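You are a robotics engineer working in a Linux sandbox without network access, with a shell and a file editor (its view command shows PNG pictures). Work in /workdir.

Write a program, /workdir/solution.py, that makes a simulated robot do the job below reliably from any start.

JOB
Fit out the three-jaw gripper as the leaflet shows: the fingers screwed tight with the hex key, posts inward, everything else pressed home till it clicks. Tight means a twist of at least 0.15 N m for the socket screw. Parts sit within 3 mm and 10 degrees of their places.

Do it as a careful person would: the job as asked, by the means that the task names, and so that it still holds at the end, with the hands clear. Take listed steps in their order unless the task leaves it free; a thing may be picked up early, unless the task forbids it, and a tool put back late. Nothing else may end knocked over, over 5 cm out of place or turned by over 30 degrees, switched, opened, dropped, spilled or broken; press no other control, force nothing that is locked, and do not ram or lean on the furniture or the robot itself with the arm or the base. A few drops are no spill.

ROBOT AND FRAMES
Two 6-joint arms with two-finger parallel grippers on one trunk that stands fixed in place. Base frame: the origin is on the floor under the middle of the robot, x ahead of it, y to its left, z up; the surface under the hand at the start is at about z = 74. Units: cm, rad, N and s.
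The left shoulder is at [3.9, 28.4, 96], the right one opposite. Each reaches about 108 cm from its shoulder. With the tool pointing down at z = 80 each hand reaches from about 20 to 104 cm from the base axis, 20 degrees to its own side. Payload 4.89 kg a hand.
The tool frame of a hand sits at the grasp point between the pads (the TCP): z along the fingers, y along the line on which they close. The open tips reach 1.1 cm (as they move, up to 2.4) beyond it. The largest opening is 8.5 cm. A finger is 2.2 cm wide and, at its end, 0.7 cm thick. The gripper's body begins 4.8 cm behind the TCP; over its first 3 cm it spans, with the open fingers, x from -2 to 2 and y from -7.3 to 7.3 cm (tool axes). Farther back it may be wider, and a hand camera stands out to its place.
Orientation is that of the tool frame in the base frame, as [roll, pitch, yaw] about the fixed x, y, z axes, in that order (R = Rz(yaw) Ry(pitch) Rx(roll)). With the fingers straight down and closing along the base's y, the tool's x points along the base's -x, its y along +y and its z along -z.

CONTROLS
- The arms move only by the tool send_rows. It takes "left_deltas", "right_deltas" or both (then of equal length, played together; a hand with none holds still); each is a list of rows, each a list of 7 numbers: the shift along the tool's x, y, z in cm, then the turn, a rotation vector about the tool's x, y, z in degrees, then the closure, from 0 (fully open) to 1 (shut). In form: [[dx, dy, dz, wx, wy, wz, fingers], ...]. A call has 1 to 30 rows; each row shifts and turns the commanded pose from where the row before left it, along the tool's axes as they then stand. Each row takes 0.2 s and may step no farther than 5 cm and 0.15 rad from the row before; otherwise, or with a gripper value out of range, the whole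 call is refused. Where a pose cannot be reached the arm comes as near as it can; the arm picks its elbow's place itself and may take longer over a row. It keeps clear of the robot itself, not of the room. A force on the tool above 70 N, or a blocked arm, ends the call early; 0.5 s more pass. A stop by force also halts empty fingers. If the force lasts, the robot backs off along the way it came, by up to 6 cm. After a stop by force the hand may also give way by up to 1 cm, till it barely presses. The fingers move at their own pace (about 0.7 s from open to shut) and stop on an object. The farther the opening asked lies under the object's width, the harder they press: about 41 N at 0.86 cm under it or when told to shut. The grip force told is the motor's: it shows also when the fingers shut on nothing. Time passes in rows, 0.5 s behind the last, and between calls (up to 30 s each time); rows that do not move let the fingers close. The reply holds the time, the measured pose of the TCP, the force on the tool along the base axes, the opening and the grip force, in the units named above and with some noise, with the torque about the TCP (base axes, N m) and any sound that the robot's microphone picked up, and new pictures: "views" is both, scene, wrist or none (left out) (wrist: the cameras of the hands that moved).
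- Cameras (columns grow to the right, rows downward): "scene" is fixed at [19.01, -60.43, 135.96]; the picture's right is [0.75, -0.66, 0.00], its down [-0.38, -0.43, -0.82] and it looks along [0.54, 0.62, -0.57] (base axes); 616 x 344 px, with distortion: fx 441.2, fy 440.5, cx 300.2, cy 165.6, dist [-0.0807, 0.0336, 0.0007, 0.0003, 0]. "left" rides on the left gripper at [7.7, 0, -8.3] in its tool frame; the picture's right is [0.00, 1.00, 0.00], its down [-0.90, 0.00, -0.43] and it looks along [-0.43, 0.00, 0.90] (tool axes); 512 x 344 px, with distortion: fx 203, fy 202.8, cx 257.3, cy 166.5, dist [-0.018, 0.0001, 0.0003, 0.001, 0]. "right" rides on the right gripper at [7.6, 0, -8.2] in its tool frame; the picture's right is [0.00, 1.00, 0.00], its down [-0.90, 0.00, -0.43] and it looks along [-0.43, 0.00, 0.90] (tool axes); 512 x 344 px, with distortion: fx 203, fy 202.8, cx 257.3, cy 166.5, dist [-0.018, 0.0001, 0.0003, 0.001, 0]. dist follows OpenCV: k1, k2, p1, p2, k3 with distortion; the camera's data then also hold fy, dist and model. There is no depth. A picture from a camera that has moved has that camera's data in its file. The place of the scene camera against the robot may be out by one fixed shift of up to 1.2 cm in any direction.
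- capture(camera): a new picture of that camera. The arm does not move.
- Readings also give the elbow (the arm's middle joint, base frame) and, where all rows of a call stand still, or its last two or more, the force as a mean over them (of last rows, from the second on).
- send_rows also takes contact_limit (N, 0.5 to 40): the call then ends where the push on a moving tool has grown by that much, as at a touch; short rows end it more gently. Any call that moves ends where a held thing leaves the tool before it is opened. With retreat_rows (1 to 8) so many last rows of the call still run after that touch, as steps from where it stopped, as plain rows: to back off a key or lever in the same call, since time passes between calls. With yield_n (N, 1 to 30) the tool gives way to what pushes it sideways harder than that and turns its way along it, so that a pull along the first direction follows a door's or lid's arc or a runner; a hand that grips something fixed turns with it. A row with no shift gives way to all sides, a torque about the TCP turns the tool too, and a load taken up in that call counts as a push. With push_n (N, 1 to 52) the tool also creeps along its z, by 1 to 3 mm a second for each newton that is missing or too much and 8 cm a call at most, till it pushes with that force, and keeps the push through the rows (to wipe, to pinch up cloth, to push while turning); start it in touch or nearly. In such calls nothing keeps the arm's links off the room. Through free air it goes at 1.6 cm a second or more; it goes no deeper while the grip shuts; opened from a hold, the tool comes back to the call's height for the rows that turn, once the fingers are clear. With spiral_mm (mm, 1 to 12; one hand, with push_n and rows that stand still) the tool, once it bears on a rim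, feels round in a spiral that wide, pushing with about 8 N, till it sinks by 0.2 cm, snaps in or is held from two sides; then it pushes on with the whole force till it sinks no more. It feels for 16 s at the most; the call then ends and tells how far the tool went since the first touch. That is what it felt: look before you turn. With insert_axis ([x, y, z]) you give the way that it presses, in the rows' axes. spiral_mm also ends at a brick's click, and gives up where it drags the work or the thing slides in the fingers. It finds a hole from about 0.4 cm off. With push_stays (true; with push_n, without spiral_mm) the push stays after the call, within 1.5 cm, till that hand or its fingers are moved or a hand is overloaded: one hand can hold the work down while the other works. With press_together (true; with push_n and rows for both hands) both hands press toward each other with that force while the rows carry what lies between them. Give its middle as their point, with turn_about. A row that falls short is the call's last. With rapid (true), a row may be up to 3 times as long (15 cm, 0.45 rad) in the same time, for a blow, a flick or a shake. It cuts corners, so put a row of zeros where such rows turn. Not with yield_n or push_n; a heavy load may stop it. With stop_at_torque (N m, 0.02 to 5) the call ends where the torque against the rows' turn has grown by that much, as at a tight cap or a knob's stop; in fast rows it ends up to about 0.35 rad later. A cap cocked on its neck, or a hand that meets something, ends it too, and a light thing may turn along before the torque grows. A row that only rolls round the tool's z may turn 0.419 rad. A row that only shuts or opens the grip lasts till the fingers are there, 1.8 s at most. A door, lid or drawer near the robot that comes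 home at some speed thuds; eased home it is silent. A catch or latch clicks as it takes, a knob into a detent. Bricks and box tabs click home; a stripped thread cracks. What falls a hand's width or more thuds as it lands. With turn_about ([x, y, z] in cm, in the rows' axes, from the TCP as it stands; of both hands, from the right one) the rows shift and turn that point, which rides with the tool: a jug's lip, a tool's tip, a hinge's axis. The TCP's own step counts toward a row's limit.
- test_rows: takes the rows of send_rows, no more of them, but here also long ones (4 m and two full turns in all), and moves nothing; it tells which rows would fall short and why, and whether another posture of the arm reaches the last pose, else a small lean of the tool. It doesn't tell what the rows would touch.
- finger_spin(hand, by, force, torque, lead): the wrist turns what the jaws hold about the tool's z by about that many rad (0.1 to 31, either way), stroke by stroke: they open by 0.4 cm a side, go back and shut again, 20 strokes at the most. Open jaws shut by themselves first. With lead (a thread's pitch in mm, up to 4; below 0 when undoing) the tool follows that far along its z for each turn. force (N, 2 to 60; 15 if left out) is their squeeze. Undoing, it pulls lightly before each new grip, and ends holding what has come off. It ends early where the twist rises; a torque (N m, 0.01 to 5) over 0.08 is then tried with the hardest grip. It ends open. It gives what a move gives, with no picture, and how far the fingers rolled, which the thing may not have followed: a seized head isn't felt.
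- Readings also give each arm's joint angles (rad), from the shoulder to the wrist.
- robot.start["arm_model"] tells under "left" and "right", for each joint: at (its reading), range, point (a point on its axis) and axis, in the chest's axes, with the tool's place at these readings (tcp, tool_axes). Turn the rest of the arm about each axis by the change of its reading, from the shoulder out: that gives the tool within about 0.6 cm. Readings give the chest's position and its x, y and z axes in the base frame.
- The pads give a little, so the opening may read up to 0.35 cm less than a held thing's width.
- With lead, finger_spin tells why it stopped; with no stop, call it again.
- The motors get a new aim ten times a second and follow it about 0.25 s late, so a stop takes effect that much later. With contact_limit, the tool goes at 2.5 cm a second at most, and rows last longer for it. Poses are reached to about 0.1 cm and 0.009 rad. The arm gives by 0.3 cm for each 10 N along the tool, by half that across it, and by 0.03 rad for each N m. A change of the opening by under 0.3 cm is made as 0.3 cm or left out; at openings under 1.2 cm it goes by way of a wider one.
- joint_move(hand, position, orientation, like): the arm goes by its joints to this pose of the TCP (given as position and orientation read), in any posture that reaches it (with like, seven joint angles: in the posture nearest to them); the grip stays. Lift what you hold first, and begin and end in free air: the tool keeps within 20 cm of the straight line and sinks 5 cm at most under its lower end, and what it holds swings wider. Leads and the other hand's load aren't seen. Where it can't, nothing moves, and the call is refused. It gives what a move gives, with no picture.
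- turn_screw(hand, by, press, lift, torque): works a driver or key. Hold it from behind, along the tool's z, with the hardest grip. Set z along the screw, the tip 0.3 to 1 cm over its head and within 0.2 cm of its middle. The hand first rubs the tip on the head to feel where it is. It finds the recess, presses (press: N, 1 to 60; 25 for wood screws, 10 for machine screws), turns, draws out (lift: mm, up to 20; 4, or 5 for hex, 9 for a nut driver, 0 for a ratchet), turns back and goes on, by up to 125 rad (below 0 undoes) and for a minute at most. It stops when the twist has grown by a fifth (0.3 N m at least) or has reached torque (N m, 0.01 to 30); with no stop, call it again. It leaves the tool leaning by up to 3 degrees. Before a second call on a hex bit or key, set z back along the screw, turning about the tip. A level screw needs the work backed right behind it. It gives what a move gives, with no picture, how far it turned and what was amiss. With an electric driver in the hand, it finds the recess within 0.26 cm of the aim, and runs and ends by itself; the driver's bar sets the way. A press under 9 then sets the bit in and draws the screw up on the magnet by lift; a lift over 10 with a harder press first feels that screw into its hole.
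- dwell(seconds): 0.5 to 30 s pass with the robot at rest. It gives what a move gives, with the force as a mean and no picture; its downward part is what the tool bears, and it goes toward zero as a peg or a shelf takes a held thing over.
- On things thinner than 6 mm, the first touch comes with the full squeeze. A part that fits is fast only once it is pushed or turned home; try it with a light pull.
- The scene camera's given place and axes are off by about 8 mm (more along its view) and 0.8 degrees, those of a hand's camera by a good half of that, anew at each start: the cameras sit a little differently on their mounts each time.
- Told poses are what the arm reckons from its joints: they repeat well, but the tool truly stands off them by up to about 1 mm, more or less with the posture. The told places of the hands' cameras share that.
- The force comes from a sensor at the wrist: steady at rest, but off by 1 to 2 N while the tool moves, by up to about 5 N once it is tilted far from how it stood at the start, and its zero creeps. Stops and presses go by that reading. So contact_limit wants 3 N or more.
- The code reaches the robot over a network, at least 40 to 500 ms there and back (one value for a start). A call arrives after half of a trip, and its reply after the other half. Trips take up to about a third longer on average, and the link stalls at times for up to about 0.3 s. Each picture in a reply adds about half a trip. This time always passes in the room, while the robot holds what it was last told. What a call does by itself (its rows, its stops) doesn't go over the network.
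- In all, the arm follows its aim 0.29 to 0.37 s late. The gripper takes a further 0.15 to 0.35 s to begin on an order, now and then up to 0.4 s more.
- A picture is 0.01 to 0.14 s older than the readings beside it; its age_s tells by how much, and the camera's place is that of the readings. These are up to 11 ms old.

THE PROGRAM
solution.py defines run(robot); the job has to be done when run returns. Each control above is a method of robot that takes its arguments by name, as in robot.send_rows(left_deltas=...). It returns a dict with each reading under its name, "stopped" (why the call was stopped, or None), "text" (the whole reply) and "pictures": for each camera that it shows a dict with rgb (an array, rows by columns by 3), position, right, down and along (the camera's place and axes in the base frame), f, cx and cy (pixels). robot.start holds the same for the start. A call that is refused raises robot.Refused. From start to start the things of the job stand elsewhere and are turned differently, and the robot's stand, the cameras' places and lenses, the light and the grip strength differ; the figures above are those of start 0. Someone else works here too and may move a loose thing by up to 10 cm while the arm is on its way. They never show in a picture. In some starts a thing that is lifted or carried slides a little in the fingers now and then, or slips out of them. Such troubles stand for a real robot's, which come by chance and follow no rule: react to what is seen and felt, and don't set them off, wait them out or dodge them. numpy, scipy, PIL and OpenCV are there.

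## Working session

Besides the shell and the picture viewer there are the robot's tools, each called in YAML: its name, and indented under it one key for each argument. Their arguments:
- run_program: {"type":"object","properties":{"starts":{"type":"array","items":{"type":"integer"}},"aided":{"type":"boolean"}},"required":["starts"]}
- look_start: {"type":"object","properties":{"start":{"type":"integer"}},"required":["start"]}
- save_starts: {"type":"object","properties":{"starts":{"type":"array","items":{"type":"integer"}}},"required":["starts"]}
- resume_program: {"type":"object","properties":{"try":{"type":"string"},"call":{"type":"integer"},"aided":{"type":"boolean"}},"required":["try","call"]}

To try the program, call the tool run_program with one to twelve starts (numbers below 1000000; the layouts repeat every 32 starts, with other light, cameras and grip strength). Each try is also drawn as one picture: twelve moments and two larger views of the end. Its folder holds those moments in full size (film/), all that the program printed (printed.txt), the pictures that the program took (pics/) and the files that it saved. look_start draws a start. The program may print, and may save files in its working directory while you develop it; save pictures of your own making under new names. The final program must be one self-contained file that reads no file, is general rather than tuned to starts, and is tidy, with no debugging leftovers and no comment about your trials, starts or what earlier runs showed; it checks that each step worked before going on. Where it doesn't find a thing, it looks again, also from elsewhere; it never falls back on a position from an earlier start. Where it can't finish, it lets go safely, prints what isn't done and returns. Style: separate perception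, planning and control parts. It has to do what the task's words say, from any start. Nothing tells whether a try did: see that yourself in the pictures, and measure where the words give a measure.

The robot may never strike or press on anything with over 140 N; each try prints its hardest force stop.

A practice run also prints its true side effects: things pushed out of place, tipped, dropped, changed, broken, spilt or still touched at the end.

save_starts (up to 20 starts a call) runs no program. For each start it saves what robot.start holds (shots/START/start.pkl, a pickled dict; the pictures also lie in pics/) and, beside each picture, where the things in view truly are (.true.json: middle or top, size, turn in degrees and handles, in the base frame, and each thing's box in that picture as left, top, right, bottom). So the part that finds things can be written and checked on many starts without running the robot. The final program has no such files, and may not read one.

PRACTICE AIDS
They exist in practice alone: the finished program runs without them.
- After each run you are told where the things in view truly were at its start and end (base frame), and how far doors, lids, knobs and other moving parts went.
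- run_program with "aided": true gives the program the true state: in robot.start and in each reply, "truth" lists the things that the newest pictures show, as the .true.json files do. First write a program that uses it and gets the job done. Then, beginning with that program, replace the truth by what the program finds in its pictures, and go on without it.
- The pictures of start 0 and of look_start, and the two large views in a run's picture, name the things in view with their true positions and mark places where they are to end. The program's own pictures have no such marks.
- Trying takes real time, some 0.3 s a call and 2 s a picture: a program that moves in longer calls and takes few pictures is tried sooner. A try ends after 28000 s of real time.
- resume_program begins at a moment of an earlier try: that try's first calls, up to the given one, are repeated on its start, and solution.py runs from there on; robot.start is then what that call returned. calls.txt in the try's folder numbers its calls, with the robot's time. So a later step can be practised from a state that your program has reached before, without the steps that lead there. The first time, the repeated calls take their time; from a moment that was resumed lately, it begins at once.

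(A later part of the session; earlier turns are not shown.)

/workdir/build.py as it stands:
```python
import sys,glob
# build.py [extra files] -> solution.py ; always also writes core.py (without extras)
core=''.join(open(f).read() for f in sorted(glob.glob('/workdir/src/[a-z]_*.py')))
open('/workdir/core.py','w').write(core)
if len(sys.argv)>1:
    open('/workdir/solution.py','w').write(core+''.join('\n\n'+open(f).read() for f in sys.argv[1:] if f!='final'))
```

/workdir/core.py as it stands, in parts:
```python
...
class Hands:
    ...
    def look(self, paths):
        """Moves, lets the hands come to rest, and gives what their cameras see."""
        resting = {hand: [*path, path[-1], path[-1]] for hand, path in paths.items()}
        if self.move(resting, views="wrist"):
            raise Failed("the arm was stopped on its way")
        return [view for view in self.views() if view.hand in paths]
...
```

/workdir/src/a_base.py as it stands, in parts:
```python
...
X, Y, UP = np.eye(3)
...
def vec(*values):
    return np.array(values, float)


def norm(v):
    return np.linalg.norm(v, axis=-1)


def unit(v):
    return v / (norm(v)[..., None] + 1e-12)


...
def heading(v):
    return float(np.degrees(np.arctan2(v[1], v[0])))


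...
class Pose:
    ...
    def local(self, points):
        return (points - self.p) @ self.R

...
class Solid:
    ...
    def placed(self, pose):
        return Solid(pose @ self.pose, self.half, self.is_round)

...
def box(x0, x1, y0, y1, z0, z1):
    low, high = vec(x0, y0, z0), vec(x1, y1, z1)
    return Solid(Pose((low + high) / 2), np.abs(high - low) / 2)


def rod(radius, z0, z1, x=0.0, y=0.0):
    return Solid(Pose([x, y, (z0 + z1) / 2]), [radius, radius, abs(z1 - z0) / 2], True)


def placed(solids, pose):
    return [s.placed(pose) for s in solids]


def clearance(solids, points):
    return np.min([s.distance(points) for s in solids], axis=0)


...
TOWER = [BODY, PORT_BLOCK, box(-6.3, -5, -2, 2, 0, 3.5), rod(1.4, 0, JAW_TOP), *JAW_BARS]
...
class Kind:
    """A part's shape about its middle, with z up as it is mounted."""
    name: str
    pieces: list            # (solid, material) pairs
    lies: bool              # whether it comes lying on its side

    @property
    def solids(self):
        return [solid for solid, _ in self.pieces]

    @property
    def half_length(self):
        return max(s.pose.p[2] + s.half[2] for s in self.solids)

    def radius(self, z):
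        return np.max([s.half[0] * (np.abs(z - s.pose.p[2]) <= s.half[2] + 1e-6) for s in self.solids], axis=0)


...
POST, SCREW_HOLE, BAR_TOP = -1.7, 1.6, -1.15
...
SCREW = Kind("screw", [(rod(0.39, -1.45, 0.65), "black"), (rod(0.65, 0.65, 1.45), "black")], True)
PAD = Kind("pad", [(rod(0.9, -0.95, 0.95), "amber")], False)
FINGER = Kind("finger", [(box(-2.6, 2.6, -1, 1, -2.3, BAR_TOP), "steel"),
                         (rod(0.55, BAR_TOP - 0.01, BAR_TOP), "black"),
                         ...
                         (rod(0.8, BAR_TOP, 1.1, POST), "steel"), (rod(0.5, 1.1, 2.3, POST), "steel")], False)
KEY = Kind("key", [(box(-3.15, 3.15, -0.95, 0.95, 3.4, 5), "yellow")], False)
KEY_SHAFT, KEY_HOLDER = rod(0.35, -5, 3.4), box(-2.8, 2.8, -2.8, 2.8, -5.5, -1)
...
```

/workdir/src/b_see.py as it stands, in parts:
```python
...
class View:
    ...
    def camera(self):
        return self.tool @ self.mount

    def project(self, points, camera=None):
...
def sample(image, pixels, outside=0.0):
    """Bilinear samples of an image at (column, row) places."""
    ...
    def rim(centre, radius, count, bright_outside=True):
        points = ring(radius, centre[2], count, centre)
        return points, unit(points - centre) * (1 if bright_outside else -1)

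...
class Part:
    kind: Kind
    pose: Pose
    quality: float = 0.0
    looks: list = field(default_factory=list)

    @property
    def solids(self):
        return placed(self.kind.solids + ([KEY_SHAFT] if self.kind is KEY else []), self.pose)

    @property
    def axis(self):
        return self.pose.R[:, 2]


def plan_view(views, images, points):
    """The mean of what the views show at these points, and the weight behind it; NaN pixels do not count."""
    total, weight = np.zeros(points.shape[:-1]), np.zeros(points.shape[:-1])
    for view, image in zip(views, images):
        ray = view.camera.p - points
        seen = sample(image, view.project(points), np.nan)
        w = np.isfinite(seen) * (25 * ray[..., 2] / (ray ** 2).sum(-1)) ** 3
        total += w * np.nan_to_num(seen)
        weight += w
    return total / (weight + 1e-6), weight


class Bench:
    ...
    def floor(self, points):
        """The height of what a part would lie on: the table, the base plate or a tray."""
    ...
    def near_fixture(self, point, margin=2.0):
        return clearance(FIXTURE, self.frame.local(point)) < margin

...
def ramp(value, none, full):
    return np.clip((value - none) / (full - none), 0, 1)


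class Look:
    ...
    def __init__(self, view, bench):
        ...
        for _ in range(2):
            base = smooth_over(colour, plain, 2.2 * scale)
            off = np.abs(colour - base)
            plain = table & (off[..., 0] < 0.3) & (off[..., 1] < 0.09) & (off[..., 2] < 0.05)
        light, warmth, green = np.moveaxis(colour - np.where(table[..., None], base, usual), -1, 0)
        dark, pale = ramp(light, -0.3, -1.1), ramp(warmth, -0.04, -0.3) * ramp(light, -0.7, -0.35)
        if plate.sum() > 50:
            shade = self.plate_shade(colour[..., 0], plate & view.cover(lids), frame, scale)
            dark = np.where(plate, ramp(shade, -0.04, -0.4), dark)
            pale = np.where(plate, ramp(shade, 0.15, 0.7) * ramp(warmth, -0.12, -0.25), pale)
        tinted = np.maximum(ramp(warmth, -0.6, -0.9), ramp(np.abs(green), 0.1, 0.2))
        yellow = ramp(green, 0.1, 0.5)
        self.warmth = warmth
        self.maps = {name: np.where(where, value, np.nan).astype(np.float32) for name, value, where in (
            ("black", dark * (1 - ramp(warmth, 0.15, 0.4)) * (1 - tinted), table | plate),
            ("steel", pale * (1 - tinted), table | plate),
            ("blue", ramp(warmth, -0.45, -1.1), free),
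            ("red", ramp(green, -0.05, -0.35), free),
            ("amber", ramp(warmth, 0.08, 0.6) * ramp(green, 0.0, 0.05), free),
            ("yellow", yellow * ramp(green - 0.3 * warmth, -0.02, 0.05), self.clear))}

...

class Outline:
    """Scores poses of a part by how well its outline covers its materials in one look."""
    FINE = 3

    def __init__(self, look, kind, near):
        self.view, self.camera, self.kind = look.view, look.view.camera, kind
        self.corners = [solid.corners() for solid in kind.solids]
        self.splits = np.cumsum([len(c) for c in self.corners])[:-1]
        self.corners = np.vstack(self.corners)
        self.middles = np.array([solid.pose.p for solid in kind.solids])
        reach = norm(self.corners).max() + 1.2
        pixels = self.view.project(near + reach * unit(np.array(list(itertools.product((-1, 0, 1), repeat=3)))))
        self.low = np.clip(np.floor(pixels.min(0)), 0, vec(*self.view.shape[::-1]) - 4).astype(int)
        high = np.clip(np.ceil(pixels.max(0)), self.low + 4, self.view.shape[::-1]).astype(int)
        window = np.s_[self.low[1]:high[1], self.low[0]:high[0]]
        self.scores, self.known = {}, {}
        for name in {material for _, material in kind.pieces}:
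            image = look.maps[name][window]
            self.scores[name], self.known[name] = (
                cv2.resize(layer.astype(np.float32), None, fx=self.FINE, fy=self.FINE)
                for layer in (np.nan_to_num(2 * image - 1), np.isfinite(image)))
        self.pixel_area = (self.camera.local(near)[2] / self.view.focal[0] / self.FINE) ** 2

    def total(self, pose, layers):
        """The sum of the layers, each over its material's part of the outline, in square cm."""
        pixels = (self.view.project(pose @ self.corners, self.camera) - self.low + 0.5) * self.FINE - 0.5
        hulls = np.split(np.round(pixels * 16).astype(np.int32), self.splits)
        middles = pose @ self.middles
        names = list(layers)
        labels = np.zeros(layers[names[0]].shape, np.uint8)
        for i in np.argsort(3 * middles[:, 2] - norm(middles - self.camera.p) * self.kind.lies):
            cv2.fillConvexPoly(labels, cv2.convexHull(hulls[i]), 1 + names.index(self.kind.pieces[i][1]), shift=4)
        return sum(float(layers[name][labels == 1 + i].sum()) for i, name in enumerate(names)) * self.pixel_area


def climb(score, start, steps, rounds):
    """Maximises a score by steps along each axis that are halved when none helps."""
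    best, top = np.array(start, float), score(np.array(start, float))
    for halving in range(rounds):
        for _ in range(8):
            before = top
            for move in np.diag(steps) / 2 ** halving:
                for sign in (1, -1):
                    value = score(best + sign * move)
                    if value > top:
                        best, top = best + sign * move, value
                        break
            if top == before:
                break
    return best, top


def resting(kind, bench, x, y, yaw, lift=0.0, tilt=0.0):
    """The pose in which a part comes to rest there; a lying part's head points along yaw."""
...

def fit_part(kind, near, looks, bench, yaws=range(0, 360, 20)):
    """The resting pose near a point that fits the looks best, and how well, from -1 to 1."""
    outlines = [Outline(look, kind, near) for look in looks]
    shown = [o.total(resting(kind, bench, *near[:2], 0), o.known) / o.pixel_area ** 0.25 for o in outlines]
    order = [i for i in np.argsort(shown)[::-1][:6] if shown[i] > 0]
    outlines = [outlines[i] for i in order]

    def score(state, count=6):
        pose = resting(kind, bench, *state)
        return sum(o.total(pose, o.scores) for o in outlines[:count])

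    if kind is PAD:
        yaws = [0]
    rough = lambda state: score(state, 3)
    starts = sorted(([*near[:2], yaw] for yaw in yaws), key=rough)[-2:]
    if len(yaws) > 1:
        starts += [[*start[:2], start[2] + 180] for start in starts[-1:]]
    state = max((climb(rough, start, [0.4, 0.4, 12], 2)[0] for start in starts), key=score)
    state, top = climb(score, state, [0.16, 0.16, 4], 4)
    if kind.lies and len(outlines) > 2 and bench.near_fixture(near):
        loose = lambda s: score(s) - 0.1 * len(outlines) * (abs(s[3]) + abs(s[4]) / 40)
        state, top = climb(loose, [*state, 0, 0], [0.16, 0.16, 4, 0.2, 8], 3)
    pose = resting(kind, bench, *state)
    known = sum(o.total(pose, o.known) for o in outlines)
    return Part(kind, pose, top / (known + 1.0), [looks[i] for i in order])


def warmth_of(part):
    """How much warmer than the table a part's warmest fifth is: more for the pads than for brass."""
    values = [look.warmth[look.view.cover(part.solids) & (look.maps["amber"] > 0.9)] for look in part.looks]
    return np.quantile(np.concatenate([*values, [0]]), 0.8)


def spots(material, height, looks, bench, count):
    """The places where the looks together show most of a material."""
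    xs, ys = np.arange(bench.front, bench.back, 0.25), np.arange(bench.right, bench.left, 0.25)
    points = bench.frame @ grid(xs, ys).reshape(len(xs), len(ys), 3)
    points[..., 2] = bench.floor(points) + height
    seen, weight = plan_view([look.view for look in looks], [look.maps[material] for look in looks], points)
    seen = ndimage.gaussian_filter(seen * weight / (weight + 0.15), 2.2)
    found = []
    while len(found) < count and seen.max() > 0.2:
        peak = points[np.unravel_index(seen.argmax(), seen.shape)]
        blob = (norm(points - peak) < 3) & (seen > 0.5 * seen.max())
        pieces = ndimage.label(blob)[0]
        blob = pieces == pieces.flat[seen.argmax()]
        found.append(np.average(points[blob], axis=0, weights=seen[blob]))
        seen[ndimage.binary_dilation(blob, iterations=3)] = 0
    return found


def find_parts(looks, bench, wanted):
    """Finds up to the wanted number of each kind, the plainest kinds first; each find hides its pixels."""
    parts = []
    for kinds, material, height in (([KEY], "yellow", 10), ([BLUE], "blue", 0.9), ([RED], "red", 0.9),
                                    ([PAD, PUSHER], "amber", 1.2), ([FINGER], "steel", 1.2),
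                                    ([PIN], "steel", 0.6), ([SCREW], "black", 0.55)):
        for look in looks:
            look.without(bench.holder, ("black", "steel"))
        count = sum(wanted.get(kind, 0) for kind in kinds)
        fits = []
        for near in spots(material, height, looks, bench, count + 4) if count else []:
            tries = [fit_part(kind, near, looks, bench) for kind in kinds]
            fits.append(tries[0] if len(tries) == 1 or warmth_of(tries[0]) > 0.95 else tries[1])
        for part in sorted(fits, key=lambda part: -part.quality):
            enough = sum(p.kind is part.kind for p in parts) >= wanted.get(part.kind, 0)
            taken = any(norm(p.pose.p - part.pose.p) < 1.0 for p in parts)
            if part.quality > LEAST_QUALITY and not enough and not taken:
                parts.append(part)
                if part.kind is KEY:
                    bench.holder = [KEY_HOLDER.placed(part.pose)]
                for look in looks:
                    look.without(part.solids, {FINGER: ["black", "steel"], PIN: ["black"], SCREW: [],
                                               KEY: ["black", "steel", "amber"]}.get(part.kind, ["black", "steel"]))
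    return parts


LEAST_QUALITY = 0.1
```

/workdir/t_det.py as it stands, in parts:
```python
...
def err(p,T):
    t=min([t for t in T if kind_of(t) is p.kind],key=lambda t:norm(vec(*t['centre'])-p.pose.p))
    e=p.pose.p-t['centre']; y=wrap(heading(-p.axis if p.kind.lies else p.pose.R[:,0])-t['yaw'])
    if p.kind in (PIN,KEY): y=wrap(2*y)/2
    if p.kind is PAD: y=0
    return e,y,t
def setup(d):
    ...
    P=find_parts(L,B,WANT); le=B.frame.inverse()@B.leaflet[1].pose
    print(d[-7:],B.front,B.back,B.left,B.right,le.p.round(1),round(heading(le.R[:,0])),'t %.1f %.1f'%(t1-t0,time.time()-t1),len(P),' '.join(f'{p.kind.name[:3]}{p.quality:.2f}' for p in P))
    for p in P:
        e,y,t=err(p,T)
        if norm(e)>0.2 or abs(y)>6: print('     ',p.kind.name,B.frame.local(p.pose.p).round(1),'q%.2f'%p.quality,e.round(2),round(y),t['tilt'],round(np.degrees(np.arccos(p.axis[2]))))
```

View /workdir/v/m.png

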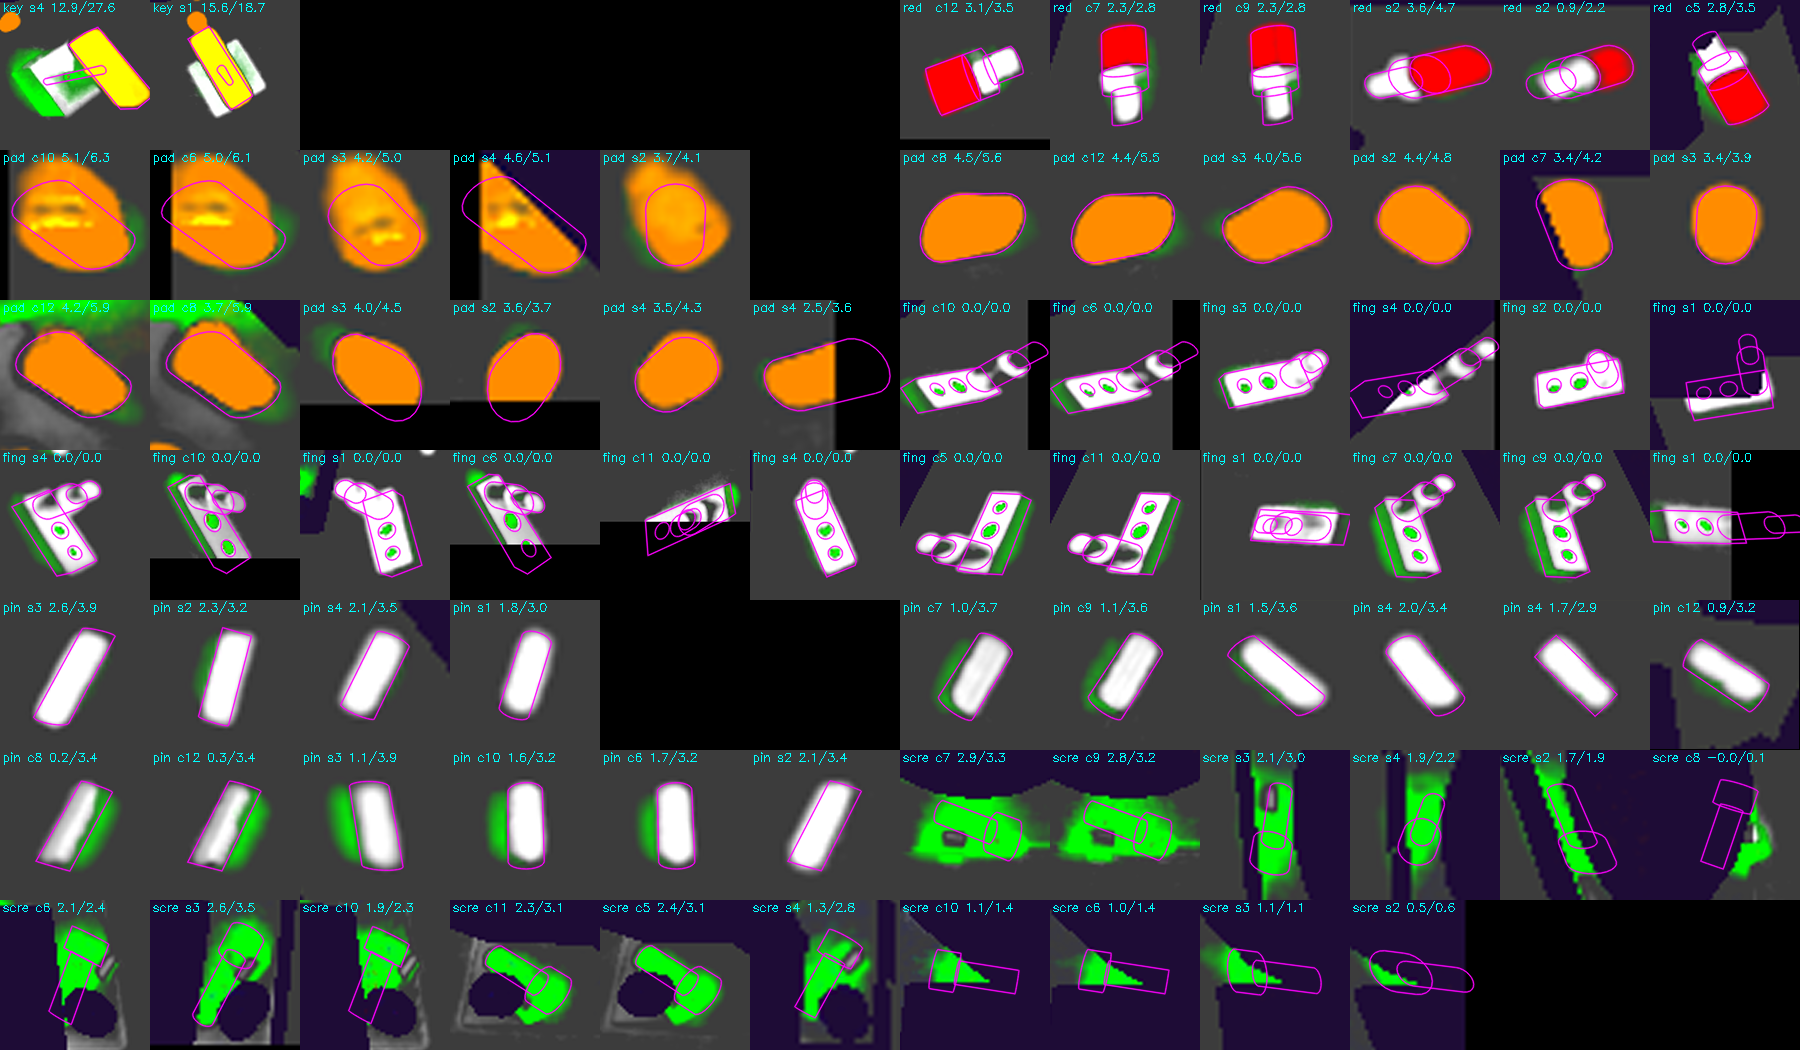

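```bash
cd /workdir && python3 - <<'E'
s=open('src/a_base.py').read()
s=s.replace('''    pieces: list            # (solid, material) pairs
    lies: bool              # whether it comes lying on its side

    @property
    def solids(self):
        return [solid for solid, _ in self.pieces]
''','''    pieces: list            # (solid, material); upright steel mirrors the table and has no material
    lies: bool              # whether it comes lying on its side

    @property
    def solids(self):
        return [solid for solid, _ in self.pieces if solid.half[2] > 0]
''')
s=s[:s.index('FINGER = Kind(')]+'''FINGER = Kind("finger", [(box(-2.6, 2.6, -1, 1, -2.3, BAR_TOP), None),
                         (box(-2.6, 2.6, -1, 1, BAR_TOP, BAR_TOP), "steel"),
                         (rod(0.5, BAR_TOP, BAR_TOP), "black"), (rod(0.42, BAR_TOP, BAR_TOP, SCREW_HOLE), "black"),
                         (rod(0.8, BAR_TOP, 1.1, POST), None), (rod(0.75, 1.1, 1.1, POST), "steel"),
                         (rod(0.5, 1.1, 2.3, POST), None), (rod(0.45, 2.3, 2.3, POST), "steel")], False)
'''+s[s.index('KEY = Kind('):]
open('src/a_base.py','w').write(s)

s=open('src/b_see.py').read()
s=s[:s.index('class Outline:')]+'''class Outline:
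    """Scores poses of a part in one look, by how much more of its materials lies inside its outline than around it."""
    RIM = 0.45

    def __init__(self, look, kind, near):
        self.view, self.camera, self.kind = look.view, look.view.camera, kind
        corners = [solid.corners() for solid, _ in kind.pieces]
        self.corners, self.splits = np.vstack(corners), np.cumsum([len(c) for c in corners])[:-1]
        self.middles = np.array([solid.pose.p for solid, _ in kind.pieces])
        self.materials = sorted({material for _, material in kind.pieces if material})
        self.labels = [self.materials.index(material) + 2 if material else 0 for _, material in kind.pieces]
        self.per_cm = self.view.focal[0] / max(self.camera.local(near)[2], 3)
        self.fine = int(np.clip(round(28 / self.per_cm), 1, 4))
        self.per_cm *= self.fine

        reach = norm(self.corners).max() + 1.4
        pixels = self.view.project(near + reach * unit(np.array(list(itertools.product((-1, 0, 1), repeat=3)))))
        self.low = np.clip(np.floor(pixels.min(0)), 0, vec(*self.view.shape[::-1]) - 4).astype(int)
        high = np.clip(np.ceil(pixels.max(0)), self.low + 4, self.view.shape[::-1]).astype(int)
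        maps = [look.maps[name][self.low[1]:high[1], self.low[0]:high[0]] for name in self.materials]
        around = np.max([m for m, name in zip(maps, self.materials) if name != "black" or len(maps) == 1], axis=0)
        self.layers = [cv2.resize(np.dstack([np.nan_to_num(m), np.isfinite(m)]).astype(np.float32), None,
                                  fx=self.fine, fy=self.fine) for m in (around, *maps)]

    def measure(self, pose):
        """The score and the area that was seen, both in square cm."""
        pixels = (self.view.project(pose @ self.corners, self.camera) - self.low + 0.5) * self.fine - 0.5
        hulls = [cv2.convexHull(h) for h in np.split(np.round(pixels * 16).astype(np.int32), self.splits)]
        image = np.zeros(self.layers[0].shape[:2], np.uint8)
        cv2.polylines(image, hulls, True, 1, max(2, round(2 * self.RIM * self.per_cm)), shift=4)
        order = range(len(hulls))
        if self.kind.lies:
            order = np.argsort(-norm(pose @ self.middles - self.camera.p))
        for i in order:
            cv2.fillConvexPoly(image, hulls[i], self.labels[i], shift=4)
        sums = []
        for label, layer in enumerate(self.layers, 1):
            mask = cv2.compare(image, label, cv2.CMP_EQ)
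            sums.append(vec(*cv2.mean(layer, mask)[:2]) * cv2.countNonZero(mask) / self.per_cm ** 2)
        rim, (evidence, area) = sums[0], np.sum(sums[1:], axis=0)
        return evidence - area * (0.2 + (rim[0] + 0.15) / (rim[1] + 0.3)), area


'''+s[s.index('def climb('):]
s=s[:s.index('def fit_part(')]+'''def fit_part(kind, near, looks, bench, yaws=range(0, 360, 20)):
    """The resting pose near a point that fits the best of the looks best."""
    first = resting(kind, bench, *near[:2], 0)
    outlines = [Outline(look, kind, first.p) for look in looks]
    worth = np.array([o.measure(first)[1] * sharpness(o.camera.p - first.p) for o in outlines])
    order = [i for i in np.argsort(-worth)[:6] if worth[i] > 0.1 * worth.max()]
    outlines = [outlines[i] for i in order]
    tower = placed(TOWER, bench.frame) if bench.near_fixture(near, 3) else []
    spine = np.linspace(-1, 1, 5)[:, None] * UP * kind.half_length

    def score(state, count=6):
        pose = resting(kind, bench, *state)
        value = sum(o.measure(pose)[0] for o in outlines[:count])
        if tower and kind.lies:
            value -= 10 * max(0, 0.25 - clearance(tower[:2], pose @ spine).min())
        return value

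    def rough(state):
        return score(state, 3)

    starts = sorted(([*near[:2], yaw] for yaw in ([0] if kind is PAD else yaws)), key=rough)[-2:]
    if len(starts) > 1:
        starts.append([*near[:2], starts[-1][2] + 180])
    state = max((climb(rough, start, [0.4, 0.4, 12], 3)[0] for start in starts), key=score)
    state = climb(score, state, [0.12, 0.12, 3], 3)[0]
    if kind.lies and tower and len(outlines) > 2:
        state = climb(lambda s: score(s) - 0.1 * len(outlines) * (abs(s[3]) + abs(s[4]) / 40),
                      [*state, 0, 0], [0.16, 0.16, 4, 0.2, 8], 3)[0]
    pose = resting(kind, bench, *state)
    area = sum(o.measure(pose)[1] for o in outlines)
    return Part(kind, pose, score(state) / (area + 1.0), score(state), [looks[i] for i in order])


'''+s[s.index('def spots('):]
s=s.replace('''    quality: float = 0.0
''','''    quality: float = 0.0    # how plainly it shows, up to about 0.8
    score: float = 0.0
''')
s=s.replace('''        ray = view.camera.p - points
        seen = sample(image, view.project(points), np.nan)
        w = np.isfinite(seen) * (25 * ray[..., 2] / (ray ** 2).sum(-1)) ** 3
''','''        seen = sample(image, view.project(points), np.nan)
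        w = np.isfinite(seen) * sharpness(view.camera.p - points)
''')
s=s.replace('''def plan_view(''','''def sharpness(ray):
    """How much a view from that far and that steep is worth; 1 from 25 cm straight above."""
    return (25 * np.maximum(ray[..., 2], 0) / (ray ** 2).sum(-1)) ** 3


def plan_view(''')
s=s.replace('''            tries = [fit_part(kind, near, looks, bench) for kind in kinds]
            fits.append(tries[0] if len(tries) == 1 or warmth_of(tries[0]) > 0.95 else tries[1])
''','''            fits.append(max((fit_part(kind, near, looks, bench) for kind in kinds), key=lambda part: part.score))
''')
s=s.replace("        self.warmth = warmth\n","")
s=s.replace("ramp(shade, -0.04, -0.4)","ramp(shade, -0.03, -0.6)")
s=s.replace("LEAST_QUALITY = 0.1","LEAST_QUALITY = 0.03")
s=s.replace('''        for part in sorted(fits, key=lambda part: -part.quality):
''','''        DEBUG.extend(fits)
        for part in sorted(fits, key=lambda part: -part.quality):
''')+"DEBUG = []\n"
open('src/b_see.py','w').write(s)
s=open('t_det.py').read()
s=s.replace("    if p.kind is PAD: y=0","    if p.kind is PAD: y=0\n    if p.kind is SCREW and abs(abs(y)-60)<7: y=abs(y)-60")
s=s.replace("    for p in P:\n","    print('        rejected:',' '.join(f'{p.kind.name[:3]}{p.quality:.2f}@{B.frame.local(p.pose.p)[:2].round().astype(int)}' for p in DEBUG if p not in P and p.quality>0)); DEBUG.clear()\n    for p in P:\n")
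s=s.replace("print(d[-7:],B.front,B.back,B.left,B.right,le.p.round(1),round(heading(le.R[:,0])),","print(d[-7:],").replace("norm(e)>0.2 or abs(y)>6","norm(e)>0.25 or abs(y)>8")
open('t_det.py','w').write(s)
E
python3 build.py; export OMP_NUM_THREADS=1; (python3 t_det.py 0 4 6 7 8 9 10 12 > o1.txt &  python3 t_det.py 15 16 18 19 20 21 29 > o2.txt; wait; cat o1.txt o2.txt)
```

```text
_start0 t 1.7 7.8 16 key0.56 blu0.33 red0.47 pad0.62 pad0.62 pus0.59 pad0.56 fin0.48 fin0.48 fin0.47 pin0.37 pin0.36 pin0.31 scr0.39 scr0.33 scr0.32
        rejected: key0.56@[  3 -23] fin0.02@[10 32] fin0.14@[-13 -24]
_start4 t 1.7 8.7 16 key0.50 blu0.36 red0.04 pus0.61 pad0.56 pad0.56 pad0.55 fin0.45 fin0.43 fin0.30 pin0.38 pin0.38 pin0.35 scr0.39 scr0.36 scr0.35
        rejected: key0.50@[-14 -26] pin0.19@[-14   6] scr0.00@[-13 -23]
      red coupling [-16.2   7.    0.8] q0.04 [-1.75  0.8   0.  ] -114 90 90
_start6 t 1.6 8.5 16 key0.50 blu0.34 red0.53 pad0.61 pad0.55 pad0.54 pus0.51 fin0.53 fin0.52 fin0.49 pin0.47 pin0.41 pin0.40 scr0.35 scr0.31 scr0.22
        rejected: key0.49@[-16 -31] fin0.08@[  5 -24] scr0.19@[0 7] scr0.07@[ -4 -14]
      screw [-8.1 -6.4  1.4] q0.31 [0.25 0.15 0.06] 13 81 83
      screw [-5.5  4.   1.4] q0.22 [-5.45 -3.92  0.06] -104 81 83
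_start7 t 1.4 7.9 16 key0.54 blu0.03 red0.42 pad0.60 pad0.58 pus0.58 pad0.57 fin0.56 fin0.55 fin0.49 pin0.39 pin0.29 pin0.26 scr0.42 scr0.38 scr0.34
        rejected: key0.54@[-16 -27] fin0.09@[ 8 33] fin0.27@[  2 -25] pin0.18@[-2  9] scr0.03@[-2  8]
      blue coupling [ 9.3 33.8  0.8] q0.03 [ 1.33 -0.15  0.  ] -86 90 90
      pin [ 7.6 34.3  0.5] q0.26 [6.77 2.13 0.  ] 81 90 90
_start8 t 1.4 7.9 16 key0.50 blu0.27 red0.44 pad0.60 pad0.60 pad0.57 pus0.41 fin0.49 fin0.47 fin0.35 pin0.39 pin0.35 pin0.25 scr0.42 scr0.40 scr0.34
        rejected: key0.50@[ -2 -22] key0.03@[-27 -42] fin0.01@[ -2 -12] fin0.02@[16 29]
      pin [-12.3   7.1   0.6] q0.39 [-0.07  0.01  0.1 ] 89 90 90
      pin [ 4.3 -9.1  0.7] q0.25 [ 0.09 -0.07 -0.15] -47 109 90
_start9 t 1.4 8.2 16 key0.56 blu0.04 red0.43 pad0.63 pad0.59 pus0.58 pad0.57 fin0.51 fin0.49 fin0.45 pin0.42 pin0.33 pin0.32 scr0.39 scr0.36 scr0.35
        rejected: key0.55@[ -9 -35] fin0.01@[ 9 36] fin0.44@[ -1 -26] fin0.00@[ -7 -12] fin0.00@[  0 -12] pin0.25@[ -7 -12]
      blue coupling [ -8.6 -13.3   0.8] q0.04 [-0.86 -1.27  0.  ] -109 90 90
      pin [  1.2 -11.2   0.5] q0.32 [0.02 0.01 0.  ] -90 90 90
start10 t 1.5 7.7 16 key0.52 blu0.37 red0.47 pad0.60 pad0.60 pus0.57 pad0.53 fin0.51 fin0.49 fin0.43 pin0.37 pin0.37 pin0.35 scr0.40 scr0.37 scr0.35
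        rejected: key0.51@[ -3 -33] fin0.16@[-18 -20] fin0.09@[  0 -22] fin0.00@[16 28]
      screw [3.5 8.6 1. ] q0.37 [-0.09 -0.02  0.07] -176 102 102
start12 t 1.4 7.7 15 key0.53 blu0.42 red0.50 pus0.61 pad0.61 pad0.54 fin0.58 fin0.56 fin0.54 pin0.51 pin0.48 pin0.40 scr0.41 scr0.40 scr0.24
        rejected: key0.28@[  4 -37] pus0.36@[-11 -33] fin0.16@[-18 -22] fin0.01@[ 9 23] scr0.15@[-5  4]
      pusher [-14.9  -4.6   1.2] q0.61 [ 0.02 -0.06  0.  ] 89 90 90
start15 t 1.6 8.1 16 key0.56 blu0.36 red0.44 pad0.63 pad0.63 pad0.63 pus0.59 fin0.57 fin0.57 fin0.52 pin0.42 pin0.37 pin0.33 scr0.42 scr0.37 scr0.32
        rejected: key0.56@[  6 -32] fin0.25@[-11 -20] scr0.20@[1 8]
start16 t 1.7 8.9 16 key0.51 blu0.40 red0.21 pad0.59 pad0.58 pus0.57 pad0.53 fin0.44 fin0.41 fin0.40 pin0.43 pin0.43 pin0.40 scr0.38 scr0.33 scr0.24
        rejected: key0.37@[ -1 -33] fin0.01@[-16  20] fin0.00@[-17  14] fin0.08@[-21 -26] pin0.37@[-5 26] scr0.08@[-5  4] scr0.04@[  1 -30] scr0.11@[ 23 -42]
      red coupling [-6.8 25.9  0.9] q0.21 [-0.97  0.07  0.1 ] 50 90 90
      screw [ 7.7 -2.5  1. ] q0.24 [-0.04  0.02  0.04] -110 103 105
start18 t 1.6 7.8 16 key0.52 blu0.31 red0.49 pus0.62 pad0.62 pad0.57 pad0.57 fin0.57 fin0.54 fin0.53 pin0.41 pin0.39 pin0.33 scr0.42 scr0.40 scr0.38
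        rejected: key0.01@[-26 -30] key0.04@[-26  -8] key0.51@[-15 -34] fin0.03@[  5 -28]
      screw [7.2 5.9 1. ] q0.38 [ 0.02 -0.12 -0.11] 107 115 110
start19 t 1.5 9.1 16 key0.24 blu0.30 red0.41 pad0.63 pad0.62 pad0.61 pus0.56 fin0.56 fin0.51 fin0.50 pin0.38 pin0.34 pin0.33 scr0.42 scr0.39 scr0.37
        rejected: key0.01@[ -8 -22] fin0.22@[-17 -17] scr0.08@[ -8 -21] scr0.06@[ -6 -24] scr0.07@[2 9]
      key [-10.8 -24.4   5.5] q0.24 [-1.34 -0.71  0.  ] 9 0 0
      red coupling [2.  8.8 1.1] q0.41 [0.01 0.02 0.04] 133 101 94
start20 t 1.5 8.0 16 key0.57 blu0.40 red0.47 pad0.62 pad0.61 pus0.60 pad0.58 fin0.58 fin0.57 fin0.53 pin0.39 pin0.32 pin0.13 scr0.45 scr0.40 scr0.36
        rejected: key0.56@[ -2 -40] fin0.53@[  1 -28] fin0.24@[  8 -11]
      pin [ 1.2 -8.6  1. ] q0.13 [-0.01  0.09  0.04] 56 60 68
      screw [ 9.4 -2.4  0.5] q0.45 [-0.    0.07  0.01] 93 81 83
start21 t 1.4 8.6 16 key0.53 blu0.29 red0.42 pad0.59 pad0.58 pad0.54 pus0.52 fin0.50 fin0.47 fin0.45 pin0.50 pin0.49 pin0.39 scr0.39 scr0.36 scr0.34
        rejected: fin0.03@[ 7 13] fin0.40@[-20 -20] fin0.00@[-4 10] scr0.14@[-10 -13] scr0.15@[-5  4]
      screw [ 1.4 -8.1  1.1] q0.39 [0.13 0.18 0.14] 180 110 109
start29 t 1.5 8.7 16 key0.50 blu0.40 red0.47 pad0.62 pad0.60 pad0.59 pus0.54 fin0.58 fin0.56 fin0.53 pin0.48 pin0.47 pin0.42 scr0.36 scr0.36 scr0.22
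        rejected: fin0.01@[-5 15] fin0.02@[-17  13] fin0.29@[  2 -33] scr0.10@[  3 -10] scr0.11@[ 23 -41]
      screw [2.6 7.1 1.4] q0.22 [ 0.27 -0.4   0.06] 176 81 83
```

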